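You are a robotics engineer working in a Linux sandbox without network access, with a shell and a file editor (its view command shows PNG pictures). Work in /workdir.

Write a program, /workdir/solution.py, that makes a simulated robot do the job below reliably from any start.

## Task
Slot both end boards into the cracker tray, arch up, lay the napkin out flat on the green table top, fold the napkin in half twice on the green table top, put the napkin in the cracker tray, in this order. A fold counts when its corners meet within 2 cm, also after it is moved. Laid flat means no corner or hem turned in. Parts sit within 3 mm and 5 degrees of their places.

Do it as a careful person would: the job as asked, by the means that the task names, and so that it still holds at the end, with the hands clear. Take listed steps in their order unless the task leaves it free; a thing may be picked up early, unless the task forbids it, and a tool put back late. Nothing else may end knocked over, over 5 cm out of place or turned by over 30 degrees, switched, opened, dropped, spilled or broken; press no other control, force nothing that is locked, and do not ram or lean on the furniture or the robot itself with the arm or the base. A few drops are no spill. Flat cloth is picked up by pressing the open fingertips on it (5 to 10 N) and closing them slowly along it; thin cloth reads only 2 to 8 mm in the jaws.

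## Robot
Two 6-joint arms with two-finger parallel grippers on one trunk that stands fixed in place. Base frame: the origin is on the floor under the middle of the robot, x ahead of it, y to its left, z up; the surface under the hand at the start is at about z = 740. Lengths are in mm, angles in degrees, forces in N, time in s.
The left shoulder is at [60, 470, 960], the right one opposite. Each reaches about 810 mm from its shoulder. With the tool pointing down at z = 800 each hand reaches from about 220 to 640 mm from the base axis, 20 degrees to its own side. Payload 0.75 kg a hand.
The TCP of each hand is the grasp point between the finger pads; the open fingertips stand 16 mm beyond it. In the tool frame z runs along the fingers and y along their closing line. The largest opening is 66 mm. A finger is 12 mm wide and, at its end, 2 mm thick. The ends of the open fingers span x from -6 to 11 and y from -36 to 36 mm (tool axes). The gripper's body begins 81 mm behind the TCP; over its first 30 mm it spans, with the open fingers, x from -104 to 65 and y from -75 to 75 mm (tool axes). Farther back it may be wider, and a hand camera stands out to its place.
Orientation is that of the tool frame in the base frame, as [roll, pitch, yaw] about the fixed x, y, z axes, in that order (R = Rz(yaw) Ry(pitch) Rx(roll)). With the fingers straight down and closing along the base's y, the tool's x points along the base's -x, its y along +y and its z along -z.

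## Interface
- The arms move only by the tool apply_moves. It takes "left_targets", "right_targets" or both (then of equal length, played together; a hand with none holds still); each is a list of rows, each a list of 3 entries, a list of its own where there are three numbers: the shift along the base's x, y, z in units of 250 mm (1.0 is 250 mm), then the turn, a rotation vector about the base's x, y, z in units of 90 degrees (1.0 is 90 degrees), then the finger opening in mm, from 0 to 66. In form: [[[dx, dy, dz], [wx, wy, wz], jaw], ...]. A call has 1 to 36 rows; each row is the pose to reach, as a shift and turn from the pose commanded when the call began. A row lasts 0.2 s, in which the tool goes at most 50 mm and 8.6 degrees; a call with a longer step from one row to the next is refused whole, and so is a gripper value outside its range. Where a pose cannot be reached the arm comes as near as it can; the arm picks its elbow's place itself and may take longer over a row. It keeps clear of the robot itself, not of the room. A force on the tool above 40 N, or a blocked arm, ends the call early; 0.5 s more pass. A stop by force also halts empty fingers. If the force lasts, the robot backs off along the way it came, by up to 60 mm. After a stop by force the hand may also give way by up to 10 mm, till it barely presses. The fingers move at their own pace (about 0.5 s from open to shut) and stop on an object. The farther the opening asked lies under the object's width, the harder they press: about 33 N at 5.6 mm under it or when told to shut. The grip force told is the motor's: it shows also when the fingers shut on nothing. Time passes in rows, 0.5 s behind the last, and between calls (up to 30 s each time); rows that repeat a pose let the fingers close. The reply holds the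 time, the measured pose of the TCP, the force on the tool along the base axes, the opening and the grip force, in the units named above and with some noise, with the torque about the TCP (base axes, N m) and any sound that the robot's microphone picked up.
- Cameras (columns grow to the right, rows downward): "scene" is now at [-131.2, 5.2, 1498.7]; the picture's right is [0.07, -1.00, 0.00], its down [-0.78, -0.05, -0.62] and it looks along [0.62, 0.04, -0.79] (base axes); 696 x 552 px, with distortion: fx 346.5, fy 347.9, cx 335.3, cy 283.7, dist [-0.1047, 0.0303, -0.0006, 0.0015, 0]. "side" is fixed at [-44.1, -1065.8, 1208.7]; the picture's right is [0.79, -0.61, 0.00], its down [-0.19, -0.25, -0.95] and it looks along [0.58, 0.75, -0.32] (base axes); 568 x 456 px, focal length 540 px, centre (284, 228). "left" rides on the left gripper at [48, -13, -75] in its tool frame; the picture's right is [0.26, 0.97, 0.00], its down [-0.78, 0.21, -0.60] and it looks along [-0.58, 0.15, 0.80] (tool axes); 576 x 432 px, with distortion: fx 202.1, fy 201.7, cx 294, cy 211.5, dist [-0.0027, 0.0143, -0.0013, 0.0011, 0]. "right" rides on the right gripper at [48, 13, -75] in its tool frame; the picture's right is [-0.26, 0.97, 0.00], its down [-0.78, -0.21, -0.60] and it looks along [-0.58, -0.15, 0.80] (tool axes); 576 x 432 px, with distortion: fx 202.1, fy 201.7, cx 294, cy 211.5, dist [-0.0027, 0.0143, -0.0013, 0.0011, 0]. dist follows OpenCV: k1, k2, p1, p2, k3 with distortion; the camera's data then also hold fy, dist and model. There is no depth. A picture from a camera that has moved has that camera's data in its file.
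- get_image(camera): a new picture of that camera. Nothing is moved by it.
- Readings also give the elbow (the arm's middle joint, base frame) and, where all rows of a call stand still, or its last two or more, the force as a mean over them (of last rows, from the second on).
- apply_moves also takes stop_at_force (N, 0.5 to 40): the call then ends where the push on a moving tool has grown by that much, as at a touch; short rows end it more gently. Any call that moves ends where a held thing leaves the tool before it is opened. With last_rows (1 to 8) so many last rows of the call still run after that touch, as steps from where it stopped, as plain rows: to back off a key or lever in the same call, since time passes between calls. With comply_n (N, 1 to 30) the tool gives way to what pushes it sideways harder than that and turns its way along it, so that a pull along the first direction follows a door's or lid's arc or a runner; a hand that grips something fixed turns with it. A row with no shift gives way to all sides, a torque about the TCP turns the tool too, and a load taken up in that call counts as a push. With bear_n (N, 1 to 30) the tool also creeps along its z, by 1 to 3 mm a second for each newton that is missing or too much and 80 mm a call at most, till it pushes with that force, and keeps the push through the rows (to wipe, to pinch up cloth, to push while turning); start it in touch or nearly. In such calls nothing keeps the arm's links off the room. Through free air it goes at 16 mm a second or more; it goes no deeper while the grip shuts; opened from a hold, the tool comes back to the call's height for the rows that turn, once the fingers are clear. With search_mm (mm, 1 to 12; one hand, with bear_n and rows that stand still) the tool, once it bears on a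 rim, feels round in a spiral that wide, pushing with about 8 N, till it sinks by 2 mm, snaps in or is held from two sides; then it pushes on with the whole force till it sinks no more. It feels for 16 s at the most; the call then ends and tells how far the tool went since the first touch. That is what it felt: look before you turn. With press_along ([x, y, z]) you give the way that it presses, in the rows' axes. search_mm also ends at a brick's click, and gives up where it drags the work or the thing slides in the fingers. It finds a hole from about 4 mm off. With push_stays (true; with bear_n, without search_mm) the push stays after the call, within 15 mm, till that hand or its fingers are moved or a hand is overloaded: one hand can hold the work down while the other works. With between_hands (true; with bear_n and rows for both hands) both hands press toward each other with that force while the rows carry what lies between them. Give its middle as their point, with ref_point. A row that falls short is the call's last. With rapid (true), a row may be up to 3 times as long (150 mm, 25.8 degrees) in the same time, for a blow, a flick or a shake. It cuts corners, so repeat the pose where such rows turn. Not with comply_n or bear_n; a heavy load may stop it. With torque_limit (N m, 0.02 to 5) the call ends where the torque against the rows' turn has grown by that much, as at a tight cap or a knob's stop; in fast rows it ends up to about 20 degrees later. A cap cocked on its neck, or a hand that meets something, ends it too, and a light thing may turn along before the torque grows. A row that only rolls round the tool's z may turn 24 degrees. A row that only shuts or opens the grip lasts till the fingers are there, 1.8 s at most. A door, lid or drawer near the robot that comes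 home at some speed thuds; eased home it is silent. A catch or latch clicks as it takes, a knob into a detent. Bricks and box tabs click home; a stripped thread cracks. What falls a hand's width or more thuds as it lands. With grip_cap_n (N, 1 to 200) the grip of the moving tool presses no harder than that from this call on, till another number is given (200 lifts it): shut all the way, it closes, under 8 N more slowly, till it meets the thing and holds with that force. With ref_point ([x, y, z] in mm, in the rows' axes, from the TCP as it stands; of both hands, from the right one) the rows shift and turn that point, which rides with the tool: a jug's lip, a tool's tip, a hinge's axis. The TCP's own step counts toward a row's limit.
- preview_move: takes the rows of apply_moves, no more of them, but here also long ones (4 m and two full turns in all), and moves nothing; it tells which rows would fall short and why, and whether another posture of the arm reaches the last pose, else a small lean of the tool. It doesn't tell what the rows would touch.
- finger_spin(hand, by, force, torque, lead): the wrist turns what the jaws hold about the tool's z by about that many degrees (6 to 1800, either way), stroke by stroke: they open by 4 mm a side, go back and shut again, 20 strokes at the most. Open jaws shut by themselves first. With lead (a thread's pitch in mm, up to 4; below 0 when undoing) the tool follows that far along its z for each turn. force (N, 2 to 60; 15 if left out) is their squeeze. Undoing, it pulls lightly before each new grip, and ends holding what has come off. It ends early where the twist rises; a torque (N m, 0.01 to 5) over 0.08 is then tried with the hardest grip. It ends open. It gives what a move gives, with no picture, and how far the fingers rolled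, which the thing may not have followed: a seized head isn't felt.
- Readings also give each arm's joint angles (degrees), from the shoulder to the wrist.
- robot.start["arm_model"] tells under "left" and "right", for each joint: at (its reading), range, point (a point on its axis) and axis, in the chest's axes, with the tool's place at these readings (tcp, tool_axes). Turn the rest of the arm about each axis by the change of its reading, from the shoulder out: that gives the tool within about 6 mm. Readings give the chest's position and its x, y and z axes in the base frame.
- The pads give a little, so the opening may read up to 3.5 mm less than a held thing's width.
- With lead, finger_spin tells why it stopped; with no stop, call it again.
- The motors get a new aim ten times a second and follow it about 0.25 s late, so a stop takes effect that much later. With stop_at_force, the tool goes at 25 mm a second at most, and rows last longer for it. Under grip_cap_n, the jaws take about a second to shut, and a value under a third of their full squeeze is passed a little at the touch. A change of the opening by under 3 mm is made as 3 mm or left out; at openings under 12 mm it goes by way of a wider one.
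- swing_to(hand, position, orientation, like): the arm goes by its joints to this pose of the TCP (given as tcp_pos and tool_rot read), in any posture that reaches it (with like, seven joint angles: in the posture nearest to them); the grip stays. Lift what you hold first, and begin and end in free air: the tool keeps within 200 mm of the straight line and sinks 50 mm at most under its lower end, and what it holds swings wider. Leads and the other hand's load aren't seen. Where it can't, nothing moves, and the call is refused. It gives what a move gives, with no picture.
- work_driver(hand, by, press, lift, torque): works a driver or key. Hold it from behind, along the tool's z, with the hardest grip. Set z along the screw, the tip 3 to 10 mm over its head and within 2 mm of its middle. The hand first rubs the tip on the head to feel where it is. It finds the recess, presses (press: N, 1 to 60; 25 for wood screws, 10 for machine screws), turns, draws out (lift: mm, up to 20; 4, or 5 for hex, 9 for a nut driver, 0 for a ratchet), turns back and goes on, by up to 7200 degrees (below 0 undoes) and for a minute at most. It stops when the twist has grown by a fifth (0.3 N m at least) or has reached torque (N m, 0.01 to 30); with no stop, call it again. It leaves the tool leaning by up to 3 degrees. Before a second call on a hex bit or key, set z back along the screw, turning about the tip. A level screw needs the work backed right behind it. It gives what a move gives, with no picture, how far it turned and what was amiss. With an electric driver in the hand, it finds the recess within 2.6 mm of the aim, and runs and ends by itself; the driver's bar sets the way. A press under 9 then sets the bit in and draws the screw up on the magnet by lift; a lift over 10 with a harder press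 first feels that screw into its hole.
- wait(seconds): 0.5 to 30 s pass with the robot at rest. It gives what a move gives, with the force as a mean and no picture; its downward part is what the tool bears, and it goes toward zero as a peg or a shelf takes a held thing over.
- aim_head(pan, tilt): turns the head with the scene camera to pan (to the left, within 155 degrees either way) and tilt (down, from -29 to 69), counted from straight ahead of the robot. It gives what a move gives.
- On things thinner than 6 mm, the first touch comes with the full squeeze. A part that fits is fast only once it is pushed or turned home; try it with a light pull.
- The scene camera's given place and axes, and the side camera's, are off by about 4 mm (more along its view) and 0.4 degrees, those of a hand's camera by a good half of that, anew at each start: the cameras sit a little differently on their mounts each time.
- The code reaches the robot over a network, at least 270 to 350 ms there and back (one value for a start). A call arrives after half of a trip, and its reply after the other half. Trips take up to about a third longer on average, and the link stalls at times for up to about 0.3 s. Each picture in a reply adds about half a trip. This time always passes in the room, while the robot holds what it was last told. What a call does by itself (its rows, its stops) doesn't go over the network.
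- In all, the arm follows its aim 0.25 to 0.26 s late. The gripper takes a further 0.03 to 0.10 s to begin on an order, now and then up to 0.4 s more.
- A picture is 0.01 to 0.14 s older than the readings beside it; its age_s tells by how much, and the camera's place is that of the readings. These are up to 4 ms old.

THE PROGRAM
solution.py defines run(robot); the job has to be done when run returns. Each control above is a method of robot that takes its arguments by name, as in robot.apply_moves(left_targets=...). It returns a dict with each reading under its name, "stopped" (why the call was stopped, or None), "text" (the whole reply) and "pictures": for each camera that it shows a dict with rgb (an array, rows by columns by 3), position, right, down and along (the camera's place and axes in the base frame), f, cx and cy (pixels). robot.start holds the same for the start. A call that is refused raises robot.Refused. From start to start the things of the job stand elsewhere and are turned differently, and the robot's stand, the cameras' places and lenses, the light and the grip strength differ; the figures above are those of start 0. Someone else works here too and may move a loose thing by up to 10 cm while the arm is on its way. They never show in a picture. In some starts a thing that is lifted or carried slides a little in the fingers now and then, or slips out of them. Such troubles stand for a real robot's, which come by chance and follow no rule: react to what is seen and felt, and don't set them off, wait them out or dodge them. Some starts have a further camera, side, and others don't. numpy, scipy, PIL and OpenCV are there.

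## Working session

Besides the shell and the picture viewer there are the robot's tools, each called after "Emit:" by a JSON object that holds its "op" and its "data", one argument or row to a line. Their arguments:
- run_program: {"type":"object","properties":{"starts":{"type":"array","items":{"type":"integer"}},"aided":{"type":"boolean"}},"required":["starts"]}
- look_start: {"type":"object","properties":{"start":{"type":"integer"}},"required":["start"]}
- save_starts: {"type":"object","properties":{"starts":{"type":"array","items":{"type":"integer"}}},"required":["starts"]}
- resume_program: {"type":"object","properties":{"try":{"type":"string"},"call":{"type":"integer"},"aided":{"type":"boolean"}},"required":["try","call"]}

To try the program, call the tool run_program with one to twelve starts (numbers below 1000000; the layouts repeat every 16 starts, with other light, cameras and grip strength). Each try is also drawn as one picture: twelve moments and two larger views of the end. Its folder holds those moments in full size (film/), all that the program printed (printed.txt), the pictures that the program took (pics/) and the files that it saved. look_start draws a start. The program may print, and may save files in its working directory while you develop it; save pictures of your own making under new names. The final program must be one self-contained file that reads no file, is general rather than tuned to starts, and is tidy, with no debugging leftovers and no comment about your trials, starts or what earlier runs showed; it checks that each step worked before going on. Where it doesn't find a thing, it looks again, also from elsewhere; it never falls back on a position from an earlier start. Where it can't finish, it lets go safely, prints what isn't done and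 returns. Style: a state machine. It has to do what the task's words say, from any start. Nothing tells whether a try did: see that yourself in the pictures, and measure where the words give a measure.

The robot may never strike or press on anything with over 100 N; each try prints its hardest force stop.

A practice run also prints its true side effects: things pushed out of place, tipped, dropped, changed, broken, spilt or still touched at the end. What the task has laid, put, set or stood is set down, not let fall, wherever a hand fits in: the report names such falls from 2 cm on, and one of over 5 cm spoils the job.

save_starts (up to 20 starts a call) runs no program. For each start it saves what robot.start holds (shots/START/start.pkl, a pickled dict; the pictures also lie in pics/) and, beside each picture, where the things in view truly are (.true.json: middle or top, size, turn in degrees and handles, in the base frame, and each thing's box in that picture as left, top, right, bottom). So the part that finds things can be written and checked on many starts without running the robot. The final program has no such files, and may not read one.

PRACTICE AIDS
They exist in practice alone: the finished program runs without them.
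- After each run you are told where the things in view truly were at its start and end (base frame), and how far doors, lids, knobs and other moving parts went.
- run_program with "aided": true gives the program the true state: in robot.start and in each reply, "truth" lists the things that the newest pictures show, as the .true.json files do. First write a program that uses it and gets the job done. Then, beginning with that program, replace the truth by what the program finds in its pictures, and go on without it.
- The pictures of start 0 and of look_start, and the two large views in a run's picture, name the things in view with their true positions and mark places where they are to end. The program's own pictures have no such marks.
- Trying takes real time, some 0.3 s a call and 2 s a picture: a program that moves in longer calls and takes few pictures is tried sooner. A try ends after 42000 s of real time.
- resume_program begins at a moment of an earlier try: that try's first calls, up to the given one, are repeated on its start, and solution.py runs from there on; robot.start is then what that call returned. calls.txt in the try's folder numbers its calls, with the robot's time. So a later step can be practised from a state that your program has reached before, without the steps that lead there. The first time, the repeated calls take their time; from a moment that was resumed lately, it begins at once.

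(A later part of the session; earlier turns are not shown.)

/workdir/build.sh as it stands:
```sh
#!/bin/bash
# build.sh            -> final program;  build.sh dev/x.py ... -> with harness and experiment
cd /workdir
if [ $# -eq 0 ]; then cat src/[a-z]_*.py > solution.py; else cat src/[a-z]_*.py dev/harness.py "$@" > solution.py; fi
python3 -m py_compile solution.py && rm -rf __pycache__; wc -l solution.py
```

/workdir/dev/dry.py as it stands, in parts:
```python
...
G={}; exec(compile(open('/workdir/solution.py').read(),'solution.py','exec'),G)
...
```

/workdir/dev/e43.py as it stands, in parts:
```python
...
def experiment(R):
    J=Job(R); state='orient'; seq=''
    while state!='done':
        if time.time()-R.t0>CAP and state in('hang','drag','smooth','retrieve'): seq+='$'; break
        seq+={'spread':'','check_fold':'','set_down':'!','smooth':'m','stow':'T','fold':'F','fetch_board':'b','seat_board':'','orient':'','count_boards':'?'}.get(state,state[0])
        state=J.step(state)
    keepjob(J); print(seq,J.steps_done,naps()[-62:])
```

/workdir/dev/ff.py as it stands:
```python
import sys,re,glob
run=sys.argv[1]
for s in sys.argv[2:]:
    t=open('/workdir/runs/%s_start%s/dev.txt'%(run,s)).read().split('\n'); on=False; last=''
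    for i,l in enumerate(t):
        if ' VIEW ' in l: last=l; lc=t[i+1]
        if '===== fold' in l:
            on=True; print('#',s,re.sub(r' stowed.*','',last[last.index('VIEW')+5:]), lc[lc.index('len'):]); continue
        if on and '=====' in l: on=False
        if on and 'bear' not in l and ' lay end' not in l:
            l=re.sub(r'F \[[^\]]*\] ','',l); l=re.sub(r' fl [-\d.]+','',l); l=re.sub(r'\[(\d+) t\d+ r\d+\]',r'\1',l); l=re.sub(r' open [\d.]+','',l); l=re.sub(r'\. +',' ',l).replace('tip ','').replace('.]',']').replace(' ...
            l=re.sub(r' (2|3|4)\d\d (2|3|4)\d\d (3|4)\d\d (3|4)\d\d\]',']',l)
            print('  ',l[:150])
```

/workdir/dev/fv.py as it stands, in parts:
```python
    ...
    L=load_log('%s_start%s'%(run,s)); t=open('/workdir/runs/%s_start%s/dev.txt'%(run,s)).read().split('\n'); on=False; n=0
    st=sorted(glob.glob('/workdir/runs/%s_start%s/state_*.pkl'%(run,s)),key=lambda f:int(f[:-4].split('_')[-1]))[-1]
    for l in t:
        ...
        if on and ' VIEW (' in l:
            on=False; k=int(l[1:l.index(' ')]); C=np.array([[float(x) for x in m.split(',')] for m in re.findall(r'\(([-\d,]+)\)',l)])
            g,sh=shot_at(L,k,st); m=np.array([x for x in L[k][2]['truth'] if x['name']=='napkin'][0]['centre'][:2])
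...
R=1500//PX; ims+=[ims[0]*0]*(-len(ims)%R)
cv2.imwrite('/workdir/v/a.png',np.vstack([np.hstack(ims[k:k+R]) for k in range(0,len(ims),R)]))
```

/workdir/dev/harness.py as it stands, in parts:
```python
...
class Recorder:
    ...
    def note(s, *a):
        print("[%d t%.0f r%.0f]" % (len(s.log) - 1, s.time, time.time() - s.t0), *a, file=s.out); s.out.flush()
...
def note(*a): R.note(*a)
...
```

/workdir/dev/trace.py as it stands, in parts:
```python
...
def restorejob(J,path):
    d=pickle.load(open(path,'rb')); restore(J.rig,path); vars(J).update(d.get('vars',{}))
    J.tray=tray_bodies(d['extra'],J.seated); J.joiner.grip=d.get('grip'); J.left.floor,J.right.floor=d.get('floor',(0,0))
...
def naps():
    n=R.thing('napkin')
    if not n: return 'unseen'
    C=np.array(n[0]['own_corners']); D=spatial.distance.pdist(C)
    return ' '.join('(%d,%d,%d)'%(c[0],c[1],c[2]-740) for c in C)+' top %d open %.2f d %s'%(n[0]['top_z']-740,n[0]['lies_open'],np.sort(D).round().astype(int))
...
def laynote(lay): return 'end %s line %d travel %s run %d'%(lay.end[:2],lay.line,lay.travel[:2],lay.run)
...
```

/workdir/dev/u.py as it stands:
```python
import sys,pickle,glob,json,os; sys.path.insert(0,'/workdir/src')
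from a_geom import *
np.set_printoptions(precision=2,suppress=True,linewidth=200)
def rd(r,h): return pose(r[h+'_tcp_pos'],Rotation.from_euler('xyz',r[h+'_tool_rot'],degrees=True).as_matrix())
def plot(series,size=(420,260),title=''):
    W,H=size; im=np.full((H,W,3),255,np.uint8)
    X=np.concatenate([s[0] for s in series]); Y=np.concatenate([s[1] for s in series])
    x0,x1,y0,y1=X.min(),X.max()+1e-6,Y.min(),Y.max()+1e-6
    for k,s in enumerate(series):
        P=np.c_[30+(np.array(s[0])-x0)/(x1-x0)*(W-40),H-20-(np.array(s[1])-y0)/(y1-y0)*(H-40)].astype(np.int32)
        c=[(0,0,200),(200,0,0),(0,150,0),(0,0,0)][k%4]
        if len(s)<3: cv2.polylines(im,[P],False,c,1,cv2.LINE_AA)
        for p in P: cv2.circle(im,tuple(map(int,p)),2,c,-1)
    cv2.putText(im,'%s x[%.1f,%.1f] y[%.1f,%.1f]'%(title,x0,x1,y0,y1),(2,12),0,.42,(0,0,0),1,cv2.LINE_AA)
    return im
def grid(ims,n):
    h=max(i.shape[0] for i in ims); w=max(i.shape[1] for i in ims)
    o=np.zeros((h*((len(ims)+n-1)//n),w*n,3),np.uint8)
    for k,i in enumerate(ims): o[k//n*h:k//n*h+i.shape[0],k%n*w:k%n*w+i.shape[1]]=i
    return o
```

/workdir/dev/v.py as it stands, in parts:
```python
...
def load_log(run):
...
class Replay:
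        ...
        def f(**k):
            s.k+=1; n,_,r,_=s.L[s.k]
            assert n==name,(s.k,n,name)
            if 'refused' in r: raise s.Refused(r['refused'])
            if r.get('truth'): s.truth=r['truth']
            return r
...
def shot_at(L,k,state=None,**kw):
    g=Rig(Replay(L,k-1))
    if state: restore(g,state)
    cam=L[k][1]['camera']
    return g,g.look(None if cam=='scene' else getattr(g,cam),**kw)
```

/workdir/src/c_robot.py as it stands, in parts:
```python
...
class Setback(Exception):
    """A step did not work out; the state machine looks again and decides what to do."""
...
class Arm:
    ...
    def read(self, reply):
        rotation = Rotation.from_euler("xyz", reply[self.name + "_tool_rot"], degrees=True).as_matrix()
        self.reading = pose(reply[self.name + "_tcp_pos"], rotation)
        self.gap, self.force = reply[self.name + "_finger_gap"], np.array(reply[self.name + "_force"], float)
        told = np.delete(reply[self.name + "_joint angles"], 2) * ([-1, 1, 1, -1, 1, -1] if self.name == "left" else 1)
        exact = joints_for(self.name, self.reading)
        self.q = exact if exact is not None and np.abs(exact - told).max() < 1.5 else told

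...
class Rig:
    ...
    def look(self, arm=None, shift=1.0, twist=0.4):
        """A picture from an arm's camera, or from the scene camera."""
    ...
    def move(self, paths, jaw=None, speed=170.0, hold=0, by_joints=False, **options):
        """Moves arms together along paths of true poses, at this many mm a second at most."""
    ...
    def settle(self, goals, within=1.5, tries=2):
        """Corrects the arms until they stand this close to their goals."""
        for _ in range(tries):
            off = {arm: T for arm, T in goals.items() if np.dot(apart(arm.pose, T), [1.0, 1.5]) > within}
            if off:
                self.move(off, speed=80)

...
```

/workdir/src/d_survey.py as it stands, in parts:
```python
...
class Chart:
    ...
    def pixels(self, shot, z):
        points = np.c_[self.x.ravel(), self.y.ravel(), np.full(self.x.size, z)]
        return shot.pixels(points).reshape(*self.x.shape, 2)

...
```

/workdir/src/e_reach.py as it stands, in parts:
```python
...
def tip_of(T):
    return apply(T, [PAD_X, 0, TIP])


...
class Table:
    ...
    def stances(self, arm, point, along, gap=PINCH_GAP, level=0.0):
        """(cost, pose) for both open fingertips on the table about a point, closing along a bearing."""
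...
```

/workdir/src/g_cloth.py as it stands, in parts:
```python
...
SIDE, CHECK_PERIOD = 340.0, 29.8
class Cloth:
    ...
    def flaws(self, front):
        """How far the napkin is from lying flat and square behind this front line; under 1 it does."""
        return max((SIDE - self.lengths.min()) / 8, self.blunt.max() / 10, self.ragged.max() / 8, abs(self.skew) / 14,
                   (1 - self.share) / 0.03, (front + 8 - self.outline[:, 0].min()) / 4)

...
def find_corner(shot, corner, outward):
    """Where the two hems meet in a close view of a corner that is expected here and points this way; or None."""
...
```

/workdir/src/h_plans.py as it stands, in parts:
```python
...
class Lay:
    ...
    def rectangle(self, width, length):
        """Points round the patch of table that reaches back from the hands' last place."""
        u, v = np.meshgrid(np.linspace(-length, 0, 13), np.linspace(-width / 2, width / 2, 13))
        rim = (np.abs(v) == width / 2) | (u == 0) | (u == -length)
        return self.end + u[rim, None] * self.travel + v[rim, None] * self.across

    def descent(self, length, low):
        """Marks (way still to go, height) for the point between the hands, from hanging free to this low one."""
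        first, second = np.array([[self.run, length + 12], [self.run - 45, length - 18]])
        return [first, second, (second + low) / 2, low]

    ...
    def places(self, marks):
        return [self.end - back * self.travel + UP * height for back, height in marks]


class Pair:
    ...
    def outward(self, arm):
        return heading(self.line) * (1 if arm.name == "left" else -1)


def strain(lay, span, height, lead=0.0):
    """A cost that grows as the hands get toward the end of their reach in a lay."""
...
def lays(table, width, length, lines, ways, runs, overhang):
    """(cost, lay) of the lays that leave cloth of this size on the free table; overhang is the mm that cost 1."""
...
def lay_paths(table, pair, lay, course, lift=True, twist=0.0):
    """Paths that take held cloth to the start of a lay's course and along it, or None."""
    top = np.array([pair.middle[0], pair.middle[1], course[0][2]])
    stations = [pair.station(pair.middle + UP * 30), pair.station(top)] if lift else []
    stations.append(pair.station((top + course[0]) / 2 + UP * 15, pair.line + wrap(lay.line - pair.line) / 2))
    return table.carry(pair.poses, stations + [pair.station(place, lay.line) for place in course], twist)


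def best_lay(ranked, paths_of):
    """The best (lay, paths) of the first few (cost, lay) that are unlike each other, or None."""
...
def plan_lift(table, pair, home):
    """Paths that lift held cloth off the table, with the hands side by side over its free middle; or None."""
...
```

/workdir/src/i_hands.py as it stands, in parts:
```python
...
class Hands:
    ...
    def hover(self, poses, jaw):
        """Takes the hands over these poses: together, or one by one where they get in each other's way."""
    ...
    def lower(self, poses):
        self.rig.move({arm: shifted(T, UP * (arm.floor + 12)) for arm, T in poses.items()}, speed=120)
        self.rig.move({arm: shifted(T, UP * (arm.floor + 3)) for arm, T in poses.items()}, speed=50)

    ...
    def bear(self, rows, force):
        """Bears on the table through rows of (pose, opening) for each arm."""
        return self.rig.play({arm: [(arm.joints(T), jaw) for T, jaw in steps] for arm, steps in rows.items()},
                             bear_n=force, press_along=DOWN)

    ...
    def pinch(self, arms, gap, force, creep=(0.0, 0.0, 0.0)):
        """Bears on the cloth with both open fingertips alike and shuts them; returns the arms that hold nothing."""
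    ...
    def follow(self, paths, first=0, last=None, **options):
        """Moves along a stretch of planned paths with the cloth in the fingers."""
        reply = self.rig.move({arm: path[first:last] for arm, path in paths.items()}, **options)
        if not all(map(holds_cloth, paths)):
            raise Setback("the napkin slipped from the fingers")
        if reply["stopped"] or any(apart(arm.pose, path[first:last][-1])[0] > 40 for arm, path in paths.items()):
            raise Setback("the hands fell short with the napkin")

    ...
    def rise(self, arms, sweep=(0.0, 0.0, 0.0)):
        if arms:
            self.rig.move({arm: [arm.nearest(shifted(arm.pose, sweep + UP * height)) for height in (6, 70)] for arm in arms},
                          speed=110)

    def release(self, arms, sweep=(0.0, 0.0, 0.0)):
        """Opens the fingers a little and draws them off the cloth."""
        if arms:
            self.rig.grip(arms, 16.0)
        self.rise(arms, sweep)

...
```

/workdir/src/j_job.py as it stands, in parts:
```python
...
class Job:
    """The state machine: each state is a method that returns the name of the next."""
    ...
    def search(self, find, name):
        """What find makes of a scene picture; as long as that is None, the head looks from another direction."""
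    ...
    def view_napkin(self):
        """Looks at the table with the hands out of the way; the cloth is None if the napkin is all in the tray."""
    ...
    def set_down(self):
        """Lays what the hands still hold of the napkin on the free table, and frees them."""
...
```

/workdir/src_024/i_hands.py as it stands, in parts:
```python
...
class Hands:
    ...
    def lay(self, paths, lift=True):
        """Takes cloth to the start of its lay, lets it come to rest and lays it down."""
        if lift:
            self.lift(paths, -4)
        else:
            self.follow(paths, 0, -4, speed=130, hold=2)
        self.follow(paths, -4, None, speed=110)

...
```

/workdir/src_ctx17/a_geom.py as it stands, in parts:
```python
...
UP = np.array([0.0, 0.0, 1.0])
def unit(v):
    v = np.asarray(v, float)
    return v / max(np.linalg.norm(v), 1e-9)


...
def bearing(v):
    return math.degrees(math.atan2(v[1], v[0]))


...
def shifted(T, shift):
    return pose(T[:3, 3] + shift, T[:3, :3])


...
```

```bash
cd /workdir; cat > dev/sq.py <<'E'
# sequence of top-down views with the action that led to each: sq.py RUN start [first last]
from v import *
import sys
run,s=sys.argv[1:3]; a,b=(int(x) for x in (sys.argv[3:5] or (0,9999))); W=int(os.environ.get('W',235)); PX=int(os.environ.get('PX',300)); ims=[]
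L=load_log('%s_start%s'%(run,s)); t=open('/workdir/runs/%s_start%s/dev.txt'%(run,s)).read().split('\n')
st=sorted(glob.glob('/workdir/runs/%s_start%s/state_*.pkl'%(run,s)),key=lambda f:int(f[:-4].split('_')[-1]))[-1]
act=''; prev=None
def num(x): return [float(v) for v in re.findall(r'-?[\d.]+',x)]
for i,l in enumerate(t):
    m=re.search('===== (\w+)',l)
    if m and m[1] not in('spread','check_fold'): act+=m[1][:2]+' '
    if prev is not None:
        im,px=prev
        if '] take ' in l:
            for p in re.findall(r'[lr] \[([^\]]*)\]',l): cv2.drawMarker(im,px(num(p)),(255,0,255),cv2.MARKER_CROSS,10,2)
        if '] stroke ' in l:
            for p,d in re.findall(r'[lr] \[([^\]]*)\][^\[]*\[([^\]]*)\]',l): cv2.arrowedLine(im,px(num(p)),px(np.add(num(p),num(d))),(255,0,0),2,tipLength=.25)
    if '] lay end' in l and 'travel' in l: act+=('^' if num(l[l.index('travel'):])[0]>0 else 'v')+('F' if 'FLIP' in l else '')+' '
    if ' VIEW (' in l:
        k=int(l[1:l.index(' ')]); prev=None
        if not a<=k<=b: act=''; continue
        C=np.array([[float(x) for x in m.split(',')] for m in re.findall(r'\(([-\d,]+)\)',l)])
        g,sh=shot_at(L,k,st); m=np.array([x for x in L[k][2]['truth'] if x['name']=='napkin'][0]['centre'][:2])
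        u,v=np.meshgrid(np.linspace(W,-W,PX),np.linspace(W,-W,PX),indexing='ij')
        P=np.c_[(m[0]+u).ravel(),(m[1]+v).ravel(),np.full(u.size,743.)]
        im=cv2.remap(sh.rgb,*sh.pixels(P).reshape(PX,PX,2).astype(np.float32).transpose(2,0,1),cv2.INTER_CUBIC)[:,:,::-1].clip(0,255).astype(np.uint8).copy()
        px=lambda c,m=m:(int((W-c[1]+m[1])/2/W*PX),int((W-c[0]+m[0])/2/W*PX))
        for c in C: cv2.circle(im,px(c),3,(0,0,255),-1)
        fl=re.search('flaws ([\d.]+)',t[i+1]); 
        cv2.rectangle(im,(0,0),(PX,15),(0,0,0),-1)
        cv2.putText(im,'%s@%d %s f%s o%s t%s'%(s,k,act[-14:],fl and fl[1],re.search('open ([\d.]+)',l)[1][1:],re.search('top (\d+)',l)[1]),(2,11),0,.4,(255,255,255)); ims.append(im); prev=im,px; act=''
R=1500//PX; ims+=[ims[0]*0]*(-len(ims)%R)
cv2.imwrite(os.environ.get('O','/workdir/v/a.png'),np.vstack([np.hstack(ims[k:k+R]) for k in range(0,len(ims),R)]))
E
cd dev; python3 sq.py 061 38; O=/workdir/v/b.png python3 sq.py 061 35 0 280
```

```text
/workdir/dev/sq.py:10: SyntaxWarning: invalid escape sequence '\w'
  m=re.search('===== (\w+)',l)
/workdir/dev/sq.py:29: SyntaxWarning: invalid escape sequence '\d'
  fl=re.search('flaws ([\d.]+)',t[i+1]);
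/workdir/dev/sq.py:31: SyntaxWarning: invalid escape sequence '\d'
  cv2.putText(im,'%s@%d %s f%s o%s t%s'%(s,k,act[-14:],fl and fl[1],re.search('open ([\d.]+)',l)[1][1:],re.search('top (\d+)',l)[1]),(2,11),0,.4,(255,255,255)); ims.append(im); prev=im,px; act=''
/workdir/dev/sq.py:31: SyntaxWarning: invalid escape sequence '\d'
  cv2.putText(im,'%s@%d %s f%s o%s t%s'%(s,k,act[-14:],fl and fl[1],re.search('open ([\d.]+)',l)[1][1:],re.search('top (\d+)',l)[1]),(2,11),0,.4,(255,255,255)); ims.append(im); prev=im,px; act=''
/workdir/dev/sq.py:10: SyntaxWarning: invalid escape sequence '\w'
  m=re.search('===== (\w+)',l)
/workdir/dev/sq.py:29: SyntaxWarning: invalid escape sequence '\d'
  fl=re.search('flaws ([\d.]+)',t[i+1]);
/workdir/dev/sq.py:31: SyntaxWarning: invalid escape sequence '\d'
  cv2.putText(im,'%s@%d %s f%s o%s t%s'%(s,k,act[-14:],fl and fl[1],re.search('open ([\d.]+)',l)[1][1:],re.search('top (\d+)',l)[1]),(2,11),0,.4,(255,255,255)); ims.append(im); prev=im,px; act=''
/workdir/dev/sq.py:31: SyntaxWarning: invalid escape sequence '\d'
  cv2.putText(im,'%s@%d %s f%s o%s t%s'%(s,k,act[-14:],fl and fl[1],re.search('open ([\d.]+)',l)[1][1:],re.search('top (\d+)',l)[1]),(2,11),0,.4,(255,255,255)); ims.append(im); prev=im,px; act=''
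```

View /workdir/v/a.png

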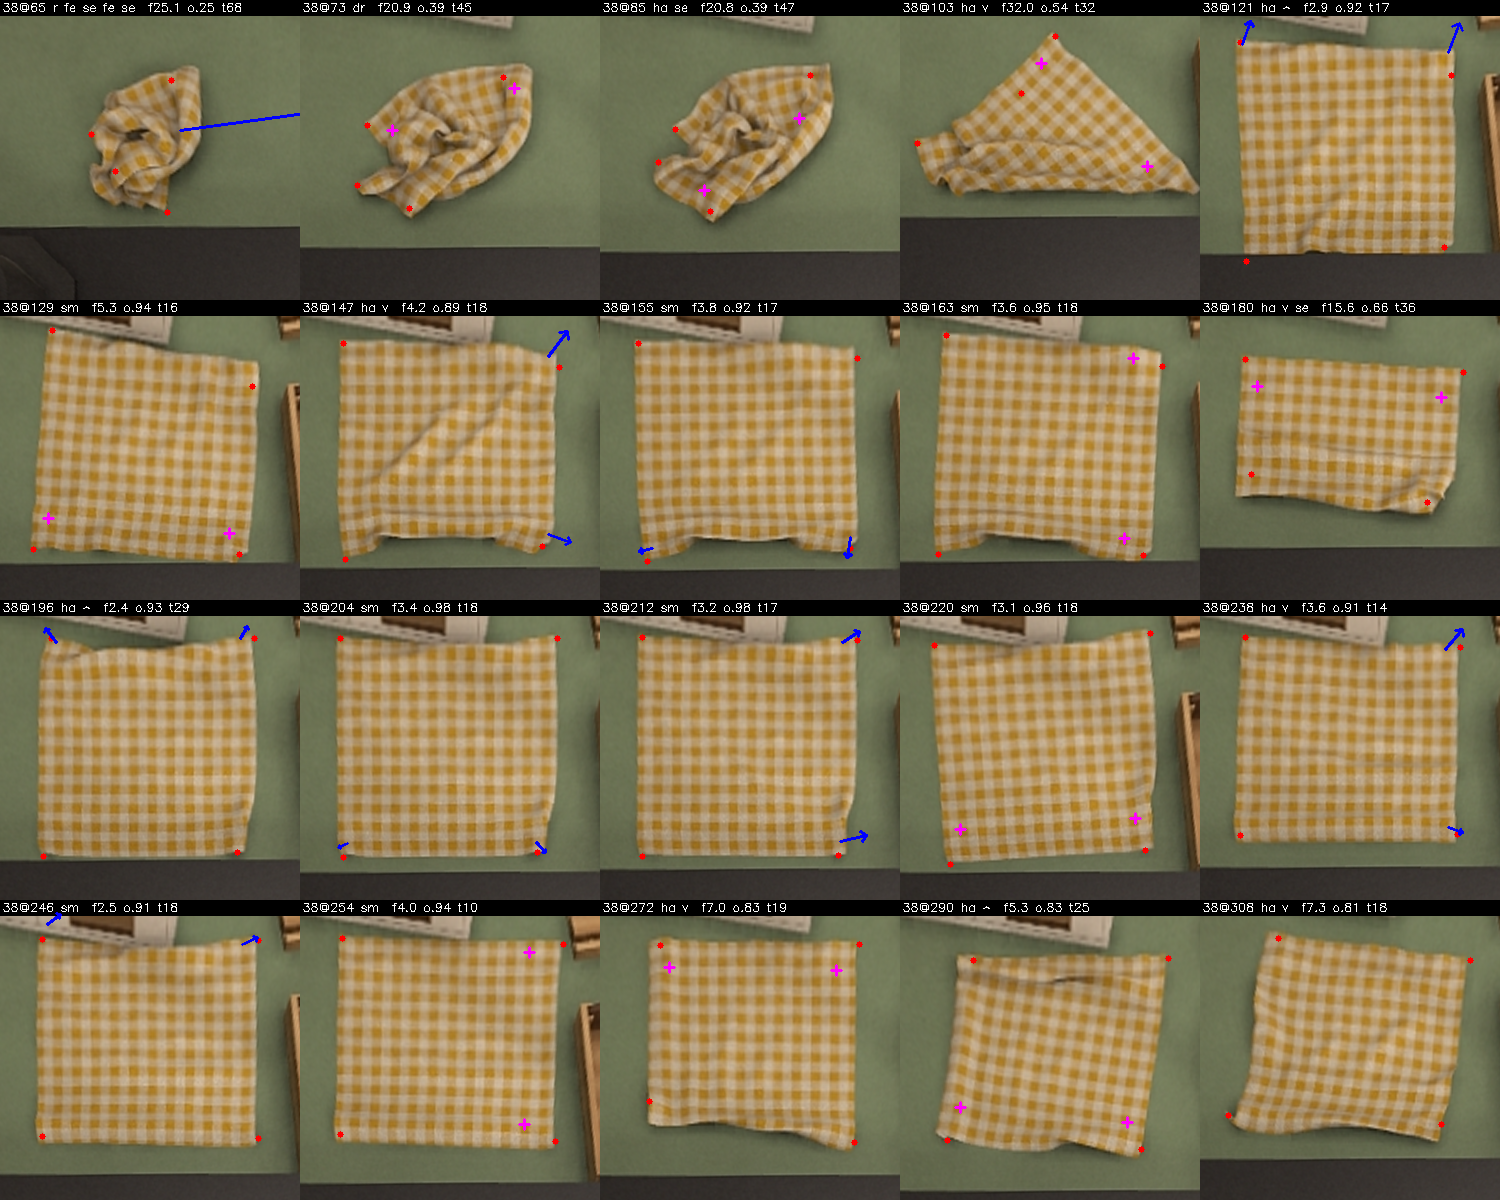

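View /workdir/v/b.png

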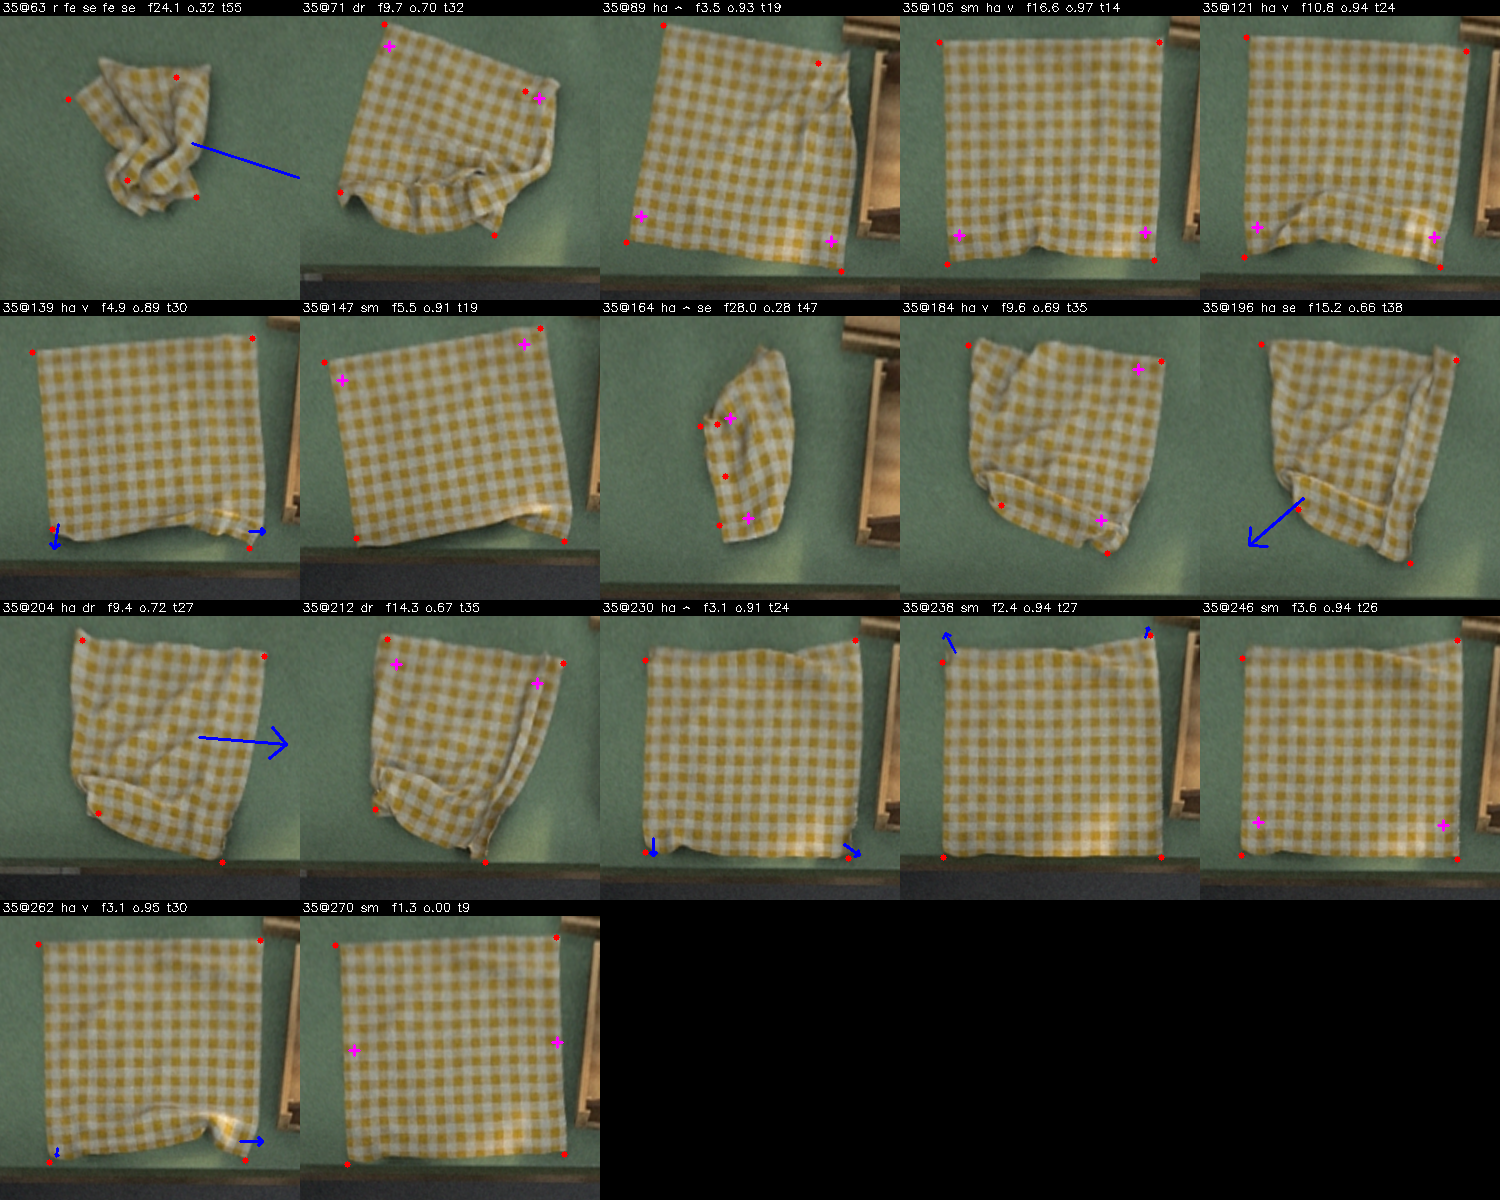

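```bash
cd /workdir/dev; sed -i "s/'===== (\\\\w+)'/r'===== (\\\\w+)'/; s/re.search('flaws/re.search(r'flaws/; s/re.search('open/re.search(r'open/; s/re.search('top/re.search(r'top/" sq.py; cat > hg.py <<'E'
# the hang pictures, rectified on the vertical plane through both hands: hg.py RUN starts
from v import *
import sys
run=sys.argv[1]; ims=[]
def num(x): return [float(v) for v in re.findall(r'-?[\d.]+',x)]
for s in sys.argv[2:]:
    L=load_log('%s_start%s'%(run,s)); t=open('/workdir/runs/%s_start%s/dev.txt'%(run,s)).read().split('\n')
    st=sorted(glob.glob('/workdir/runs/%s_start%s/state_*.pkl'%(run,s)),key=lambda f:int(f[:-4].split('_')[-1]))[-1]
    for i,l in enumerate(t):
        if '] take ' in l: P=[num(p) for p in re.findall(r'[lr] \[([^\]]*)\]',l)]
        if '] stretched' in l:
            k=int(l[1:l.index(' ')])+1; g,sh=shot_at(L,k,st); a,b=g.left.tip,g.right.tip
            u,v=np.meshgrid(np.linspace(190,-190,300),np.linspace(50,-200,197)); Q=(a+b)/2+u.ravel()[:,None]*unit(a-b)+v.ravel()[:,None]*UP
            im=cv2.remap(sh.rgb,*sh.pixels(Q).reshape(*u.shape,2).astype(np.float32).transpose(2,0,1),cv2.INTER_CUBIC)[:,:,::-1].clip(0,255).astype(np.uint8).copy()
            cv2.line(im,(0,39),(300,39),(255,0,0),1)
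            nx=[x for x in t[i:] if '   cloth' in x][:1]; lay=[x for x in t[i:i+3] if 'lay end' in x]
            cv2.putText(im,'%s@%d plan %.0f now %.0f %s %s'%(s,k,math.dist(*P),math.dist(a,b),lay and 'v^'[num(lay[0][lay[0].index('travel'):])[0]>0],nx and re.search(r'rag (\[.*?\])',nx[0])[1].replace('.','')),(2,190),0,.38,(0,0,255)); ims.append(im)
R=5; ims+=[ims[0]*0]*(-len(ims)%R)
cv2.imwrite('/workdir/v/a.png',np.vstack([np.hstack(ims[k:k+R]) for k in range(0,len(ims),R)]))
E
python3 hg.py 061 38 35 43 32
```

```text
(no output)
```

View /workdir/v/a.png

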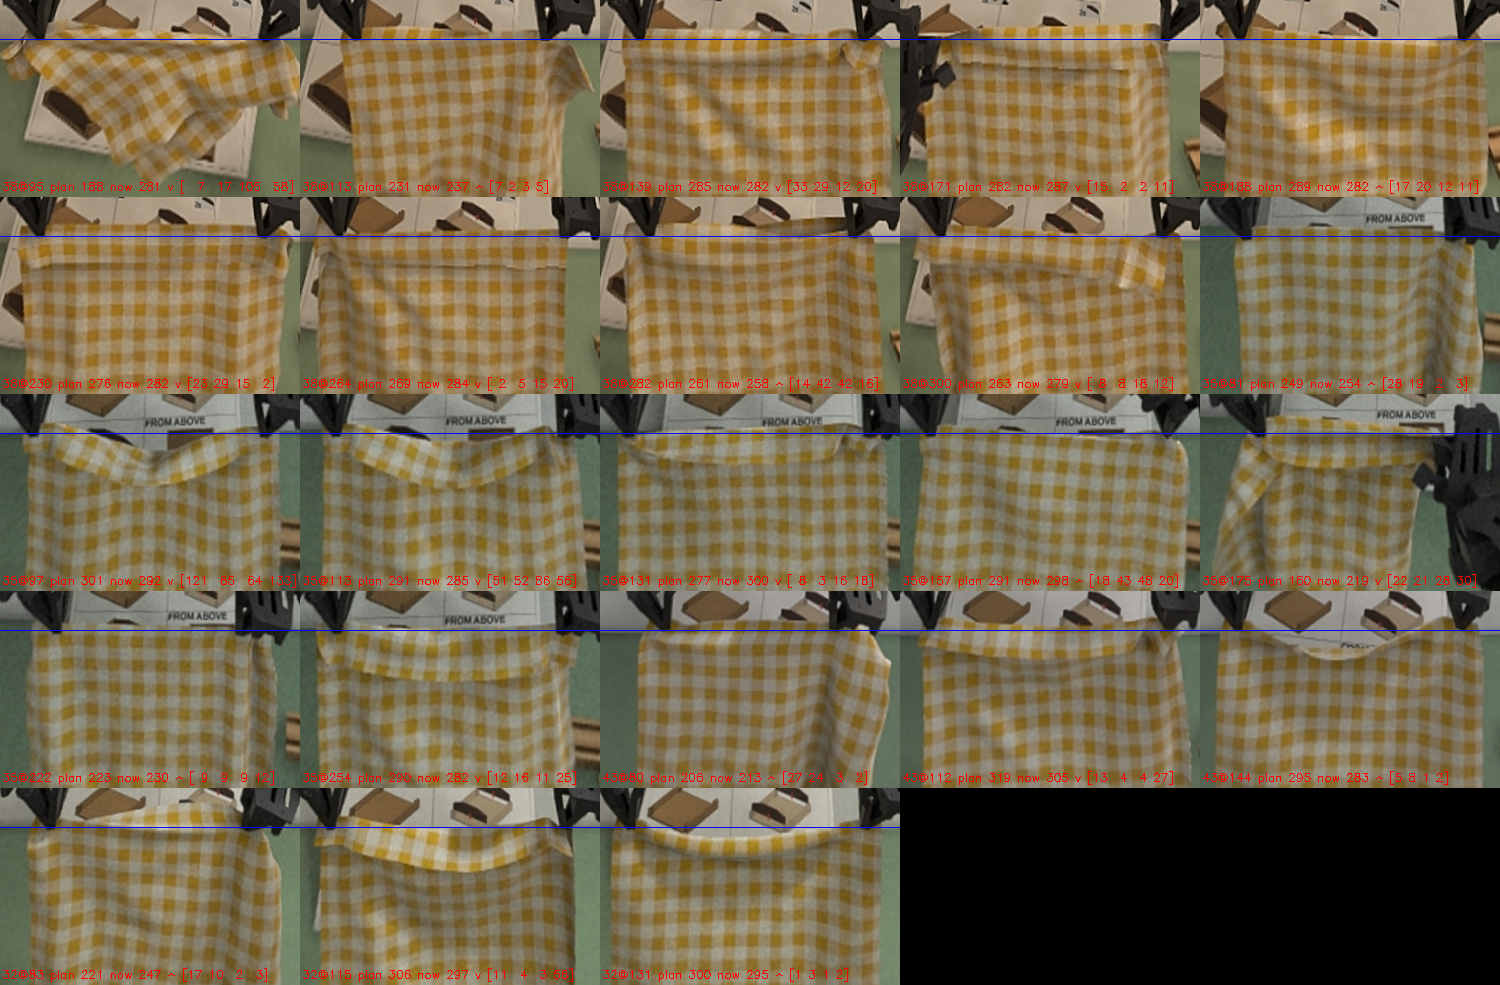

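```bash
cd /workdir; cp -r src src_ctx18
cat dev/p.py dev/dry.py; cat dev/e42.py; ls runs/026_start0/*.pkl; grep -n "VIEW\|cloth" runs/026_start0/dev.txt | sed -n 5,10p | cut -c1-220; cat dev/hc.py dev/sc.py
```

```text
def sub(f,a,b,n=1):
    f='/workdir/src/'+f+('' if f.endswith('.py') else '.py')
    s=open(f).read(); assert s.count(a)>=1,(f,a); assert n!=1 or s.count(a)==1,(f,a,s.count(a)); open(f,'w').write(s.replace(a,b))
def between(f,a,b,new):
    f='/workdir/src/'+f+('' if f.endswith('.py') else '.py')
    s=open(f).read(); i=s.index(a); j=s.index(b,i) if b else len(s); open(f,'w').write(s[:i]+new+s[j:])
# dry run of the built solution.py on a dummy robot: dry.py picture...
from dummy import *
os.makedirs('/tmp/dry',exist_ok=True); os.chdir('/tmp/dry')
st=pickle.load(open('/workdir/shots/9/start.pkl','rb'))
fs=sys.argv[1:] or ['008_start9/pics/068']
G={}; exec(compile(open('/workdir/solution.py').read(),'solution.py','exec'),G)
G['Job'].orient=lambda J:(J.search(J.track_tray,'t'),os.environ.get('FIRST','spread'))[1]
G['find_corner']=lambda s,c,o:c
D=Dummy(st,None); pics=[picture('/workdir/runs/'+f+'_scene.png') for f in fs]; D.pic=pics[0]
view=G['Job'].view_napkin
def nxt(J):
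    if pics: D.pic=pics.pop(0)
    return view(J)
G['Job'].view_napkin=nxt
G['run'](D)
t=open('dev.txt').read(); print(len(t.split('\n')),'lines;',[l[:150] for l in t.split('\n') if 'HOOK' in l or 'SETBACK' in l or 'Error' in l][:4])
def twist(J,arm,centre,angle,shift=np.zeros(3),force=4,level=TABLE_Z):
    H=J.hands; found=[]
    for yaw in range(0,360,15):
        A,B=(tip_pose(np.r_[centre[:2],level]+p*shift,yaw+p*angle) for p in (0,1))
        s=min(arm.slack(blend(A,B,p)) for p in (0,.5,1))
        if s>3 and abs(arm.joints(A)[5]-arm.joints(B)[5])<abs(angle)+30: found.append((effort(arm,A,s)+effort(arm,B,s),A,B))
    _,A,B=min(found,key=lambda f:f[0]); H.approach({arm:A},66); H.bear({arm:[(arm.pose,66)]*3},force)
    H.bear({arm:[(H.righted(arm,-1.3*tilt_of(arm.pose)),66)]*2},force); say('pressed',J)
    J.rig.move({arm:shifted(B,UP*(arm.pose[2,3]-A[2,3]))},speed=80,hold=1,bear_n=force,press_along=DOWN); H.rise([arm]); say('twisted',J,arm)
def across(J,arm,tip,out,depth=25,force=8):
    H=J.hands; T=min((o for o in J.table.stances(arm,tip-out*12,bearing(out)+90,66) if o[1][:3,0]@out>0),key=lambda o:o[0])[1]; note(posenote({arm:T}))
    H.approach({arm:T},66); H.bear({arm:[(arm.pose,66)]*3},force); J.rig.look(arm)
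    P=H.righted(arm,-1.3*tilt_of(arm.pose)); d=(tip-out*depth-touch_of(arm.pose))*[1,1,0]
    H.bear({arm:[(shifted(P,d*p),66) for p in (0,.33,.67,1,1)]},force); say('funnel',J,arm); note('miss',touch_of(arm.pose)-tip+out*depth,tilt_of(arm.pose))
    H.bear({arm:[(arm.pose,0.0)]},force); H.feel_floor([arm]); say('shut',J,arm)
    H.follow({arm:[shifted(arm.pose,UP*25)]},speed=80); say('lifted',J,arm,None)
def haul(J,arm,marks,tray):
    """marks: (n,t,height,yaw) in the tray's frame, n into the tray from the left"""
    H=J.hands; b=-90+wrap(yaw_of(tray),90); n,t=heading(b),heading(b+90); o=np.r_[tray[:2,3],TABLE_Z]
    path=[tip_pose(o+a*n+c*t+UP*(h+arm.floor),b+y) for a,c,h,y in marks]; path=[arm.nearest(T) for T in path]
    for k in range(len(path)):
        H.follow({arm:path},k,k+1,speed=90); say('haul %d'%k,J,*([None] if k in (1,2,3) else []))
    J.rig.look(arm); J.rig.grip([arm],22); J.rig.move({arm:[shifted(arm.pose,UP*h) for h in (15,80)]},speed=80); say('free',J,arm); J.park(arm); say('tray',J,None); print(naps()[-48:])
def trial(J):
    arm=J.right; tray=J.tray[0].frame.world; c=J.cloth.corners; mid=c.mean(0)
    twist(J,arm,mid,-45,np.array([25,0,0])); J.view_napkin(); print(naps()[-48:]); c=J.cloth.corners; k=c[:,1].argmin()
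    across(J,arm,c[k],unit(c[k]-c[k-2]))
    haul(J,arm,[(-190,-25,55,0),(-140,-22,82,5),(-70,-5,82,15),(0,20,68,25),(50,45,40,30),(76,66,12,35)],tray)
def experiment(R):
    J=Job(R); restorejob(J,'/workdir/runs/026_start0/state_59.pkl')
    if R.truth is not None or R.time>10:
        for k in range(2): J.fetch_board(); J.seat_board()
    J.view_napkin(); lay=fold1(J); wipe(J,lay); trial(J)
runs/026_start0/log.pkl
runs/026_start0/state_0.pkl
runs/026_start0/state_102.pkl
runs/026_start0/state_104.pkl
runs/026_start0/state_16.pkl
runs/026_start0/state_17.pkl
runs/026_start0/state_23.pkl
runs/026_start0/state_25.pkl
runs/026_start0/state_41.pkl
runs/026_start0/state_43.pkl
runs/026_start0/state_57.pkl
runs/026_start0/state_59.pkl
runs/026_start0/state_69.pkl
runs/026_start0/state_75.pkl
runs/026_start0/state_85.pkl
runs/026_start0/state_90.pkl
31:[43 t114 r796] VIEW (260,190,1) (255,-150,1) (563,-58,1) (606,181,1) top 21 open 0.92 d [243 321 340 346 392 482]
32:[43 t114 r796]    cloth [[261, -151], [595, -150], [608, 181], [263, 190]] len [334. 332. 346. 341.] blunt [ 2. 45.  1.  1.] rag [33. 24.  3.  3.] area 0.96 skew 4 flaws 4.5
50:[59 t160 r1177] VIEW (274,216,1) (273,-118,1) (619,-125,5) (621,221,1) top 10 open 0.99 d [334 346 346 347 485 486]
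51:[59 t160 r1177]    cloth [[280, -119], [624, -125], [622, 223], [277, 218]] len [344. 348. 345. 337.] blunt [2. 3. 0. 1.] rag [3. 3. 2. 8.] area 1.02 skew -5 flaws 1.1
63:[71 t202 r1494] VIEW (460,271,1) (553,-64,1) (555,-66,6) (466,269,1) top 14 open 0.50 d [  6   6 344 347 348 350]
64:[71 t202 r1494]    cloth [[398, -102], [565, -62], [471, 276], [314, 224]] len [172. 350. 166. 336.] blunt [1. 6. 7. 1.] rag [ 1.  5. 10.  9.] area 0.50 skew 5 flaws 21.8
# hand-camera crops of a run: hc.py run_dir hand [n per row]
import cv2,numpy as np,glob,sys
fs=sorted(glob.glob('/workdir/runs/%s/pics/*_%s.png'%(sys.argv[1],sys.argv[2])))[1:]
n=int(sys.argv[3]) if len(sys.argv)>3 else 4
ims=[cv2.resize(cv2.imread(f)[60:290,150:440],None,fx=1.45,fy=1.45,interpolation=cv2.INTER_CUBIC) for f in fs]
ims+=[ims[0]*0]*(-len(ims)%n)
cv2.imwrite('/workdir/v/a.png',np.vstack([np.hstack(ims[k:k+n]) for k in range(0,len(ims),n)])); print(len(fs))
# crops of scene pictures of a run: sc.py run x y w h [n per row] [first]
import cv2,numpy as np,glob,sys
a=sys.argv; x,y,w,h=map(int,a[2:6]); n=int(a[6]) if len(a)>6 else 3
fs=sorted(glob.glob('/workdir/runs/%s/pics/*_scene.png'%a[1]))[int(a[7]) if len(a)>7 else 0:]
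W=1500//n; ims=[cv2.resize(cv2.imread(f)[y:y+h,x:x+w],(W,W*h//w),interpolation=cv2.INTER_CUBIC) for f in fs]
ims+=[ims[0]*0]*(-len(ims)%n)
cv2.imwrite('/workdir/v/a.png',np.vstack([np.hstack(ims[k:k+n]) for k in range(0,len(ims),n)])); print(len(fs))
```

```bash
cd /workdir; cat > dev/e44.py <<'E'
def say(tag,J,*arms):
    for a in arms: J.rig.look(a)
    note(tag,st(J.arms),naps())
def nip(H,arm,T,corner,outward,depth,gap,force,lift):
    rig=H.rig; seen=find_corner(rig.look(arm),corner+UP*(arm.floor+1),outward)
    if seen is None: raise Setback('corner')
    aim=goal=seen-outward*depth
    for attempt in range(3):
        if attempt: rig.move({arm:shifted(arm.pose,UP*16)},speed=50)
        T=shifted(T,(aim-tip_of(T))*[1,1,0]); H.lower({arm:T}); rig.settle({arm:shifted(T,UP*(arm.floor+3))},2.0,1)
        H.bear({arm:[(arm.pose,gap)]*3},6); miss=(arm.tip-goal)*[1,1,0]
        if np.linalg.norm(miss)<5: break
        aim=aim-0.6*miss
    e=H.pinch([arm],gap,force); note('miss',miss,'empty',len(e))
    H.follow({arm:[shifted(arm.pose,lift)]},speed=80); rig.look(arm)
def corner_lay(J,depth,gap,force,span,free):
    H,rig,table,c=J.hands,J.rig,J.table,J.cloth.corners; G={}
    for arm,k in ((J.left,3),(J.right,0)):
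        out=unit(c[k]-c[k-2]); G[arm]=(min((o for o in table.stances(arm,c[k]-out*depth,bearing(out)+90,gap) if o[1][:3,0]@out>0),key=lambda o:o[0])[1],c[k],out)
    H.hover({a:g[0] for a,g in G.items()},gap); along=unit(c[0]-c[3])
    nip(H,J.left,*G[J.left],depth,gap,force,UP*18+along*22); nip(H,J.right,*G[J.right],depth,gap,force,UP*18)
    pair=J.pair(); pair.span=span+2; H.follow(plan_lift(table,pair,J.home),speed=130,hold=2); say('hang',J,None)
    pair=J.pair(); pair.span=span+2
    R_=[(cost+(np.linalg.norm(l.end-SIDE/2*l.travel-J.home)/45)**2+((l.line-90)/25)**2+strain(l,span,335,14),l) for cost,l in lays(table,SIDE+10,SIDE,(80,90,100),[1],(380,410,440),8)]
    lay,paths=best_lay(R_,lambda l:lay_paths(table,pair,l,l.places(l.descent(335,(54,16))+[(14,5)]),lift=False)); note('lay',laynote(lay))
    H.follow(paths,0,-4,speed=130,hold=3); H.follow(paths,-4,None,speed=110); say('down',J,None,J.left,J.right)
    if free==0: H.release(J.arms)
    else:
        H.bear({a:[(a.pose,0.0)]*2 for a in J.arms},4)
        H.bear({a:[(shifted(a.pose,p*(pair.outward(a)*free+lay.travel*free)),j) for p,j in ((0,0),(.33,14),(.67,28),(1,42),(1,42))] for a in J.arms},4); say('open',J,J.left,J.right); H.rise(J.arms)
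    J.view_napkin(); print(naps()[-52:],'%.1f'%J.cloth.flaws(J.table.near))
def experiment(R):
    J=Job(R); restorejob(J,'/workdir/runs/026_start0/state_59.pkl'); J.view_napkin()
    for a in ((18,56,10,288,0),(18,56,10,290,16)):
        try: corner_lay(J,*a)
        except Setback as s: print(s); J.set_down(); J.view_napkin(); break
E
./build.sh dev/trace.py dev/e44.py; cd dev; python3 dry.py 026_start0/pics/058
```

```text
2501 solution.py
unseen 4.5
unseen 4.5
calls 61 sim 88 real 4
47 lines; []
```

Emit:
{"op": "resume_program", "data": {
  "try": "026_start0",
  "call": 59,
  "aided": true
}}

```text
start 0: the program ran to its end; ended at 260 s after 49 calls; force stops 0; side effects: none; picture: runs/062_start0/film.png
truly, at the start (base frame, mm): cracker tray middle [418.0, -350.0, 761.0], turned -8.0 degrees; end board middle [612.0, -293.0, 775.0], turned -100.0 degrees; end board middle [655.0, -301.0, 775.0], turned -100.0 degrees; napkin middle [425.0, 376.0, 759.0], its own corners [[376.0, 390.0, 740.0], [350.0, 308.0, 741.0], [526.0, 376.0, 741.0], [437.0, 501.0, 741.0]], 28% lying open; green table top top [595.0, 40.0, 740.0], turned -90.0 degrees; cracker tray top [418.0, -350.0, 748.0], turned -8.0 degrees; pineapple pulp bundle middle [365.0, -740.0, 763.0], turned -90.0 degrees; small saucer middle [365.0, -740.0, 748.0], turned -90.0 degrees; juice glass middle [345.0, -855.0, 765.0], turned -90.0 degrees; wooden piston middle [400.0, -635.0, 763.0], turned -90.0 degrees; perforated sleeve middle [535.0, -665.0, 775.0], turned -90.0 degrees; juice pan middle [519.0, -815.0, 753.0], turned -90.0 degrees; press frame middle [472.0, -1040.0, 858.0], turned -90.0 degrees
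truly, at the end (base frame, mm): cracker tray middle [418.0, -350.0, 761.0], turned -8.0 degrees; end board middle [612.0, -293.0, 775.0], turned -100.0 degrees; end board middle [655.0, -301.0, 775.0], turned -100.0 degrees; napkin middle [440.0, 52.0, 745.0], its own corners [[298.0, 197.0, 767.0], [276.0, -104.0, 741.0], [534.0, -94.0, 741.0], [549.0, 229.0, 741.0]], 79% lying open; green table top top [595.0, 40.0, 740.0], turned -90.0 degrees; cracker tray top [418.0, -350.0, 748.0], turned -8.0 degrees; wooden piston middle [400.0, -635.0, 763.0], turned -90.0 degrees; pineapple pulp bundle middle [365.0, -740.0, 763.0], turned -90.0 degrees; small saucer middle [365.0, -740.0, 748.0], turned -90.0 degrees; perforated sleeve middle [535.0, -665.0, 775.0], turned -90.0 degrees
,228,1) top 28 open 0.83 d [244 288 322 325 392 443] 4.2
corner
calls 49 sim 259 real 678
```

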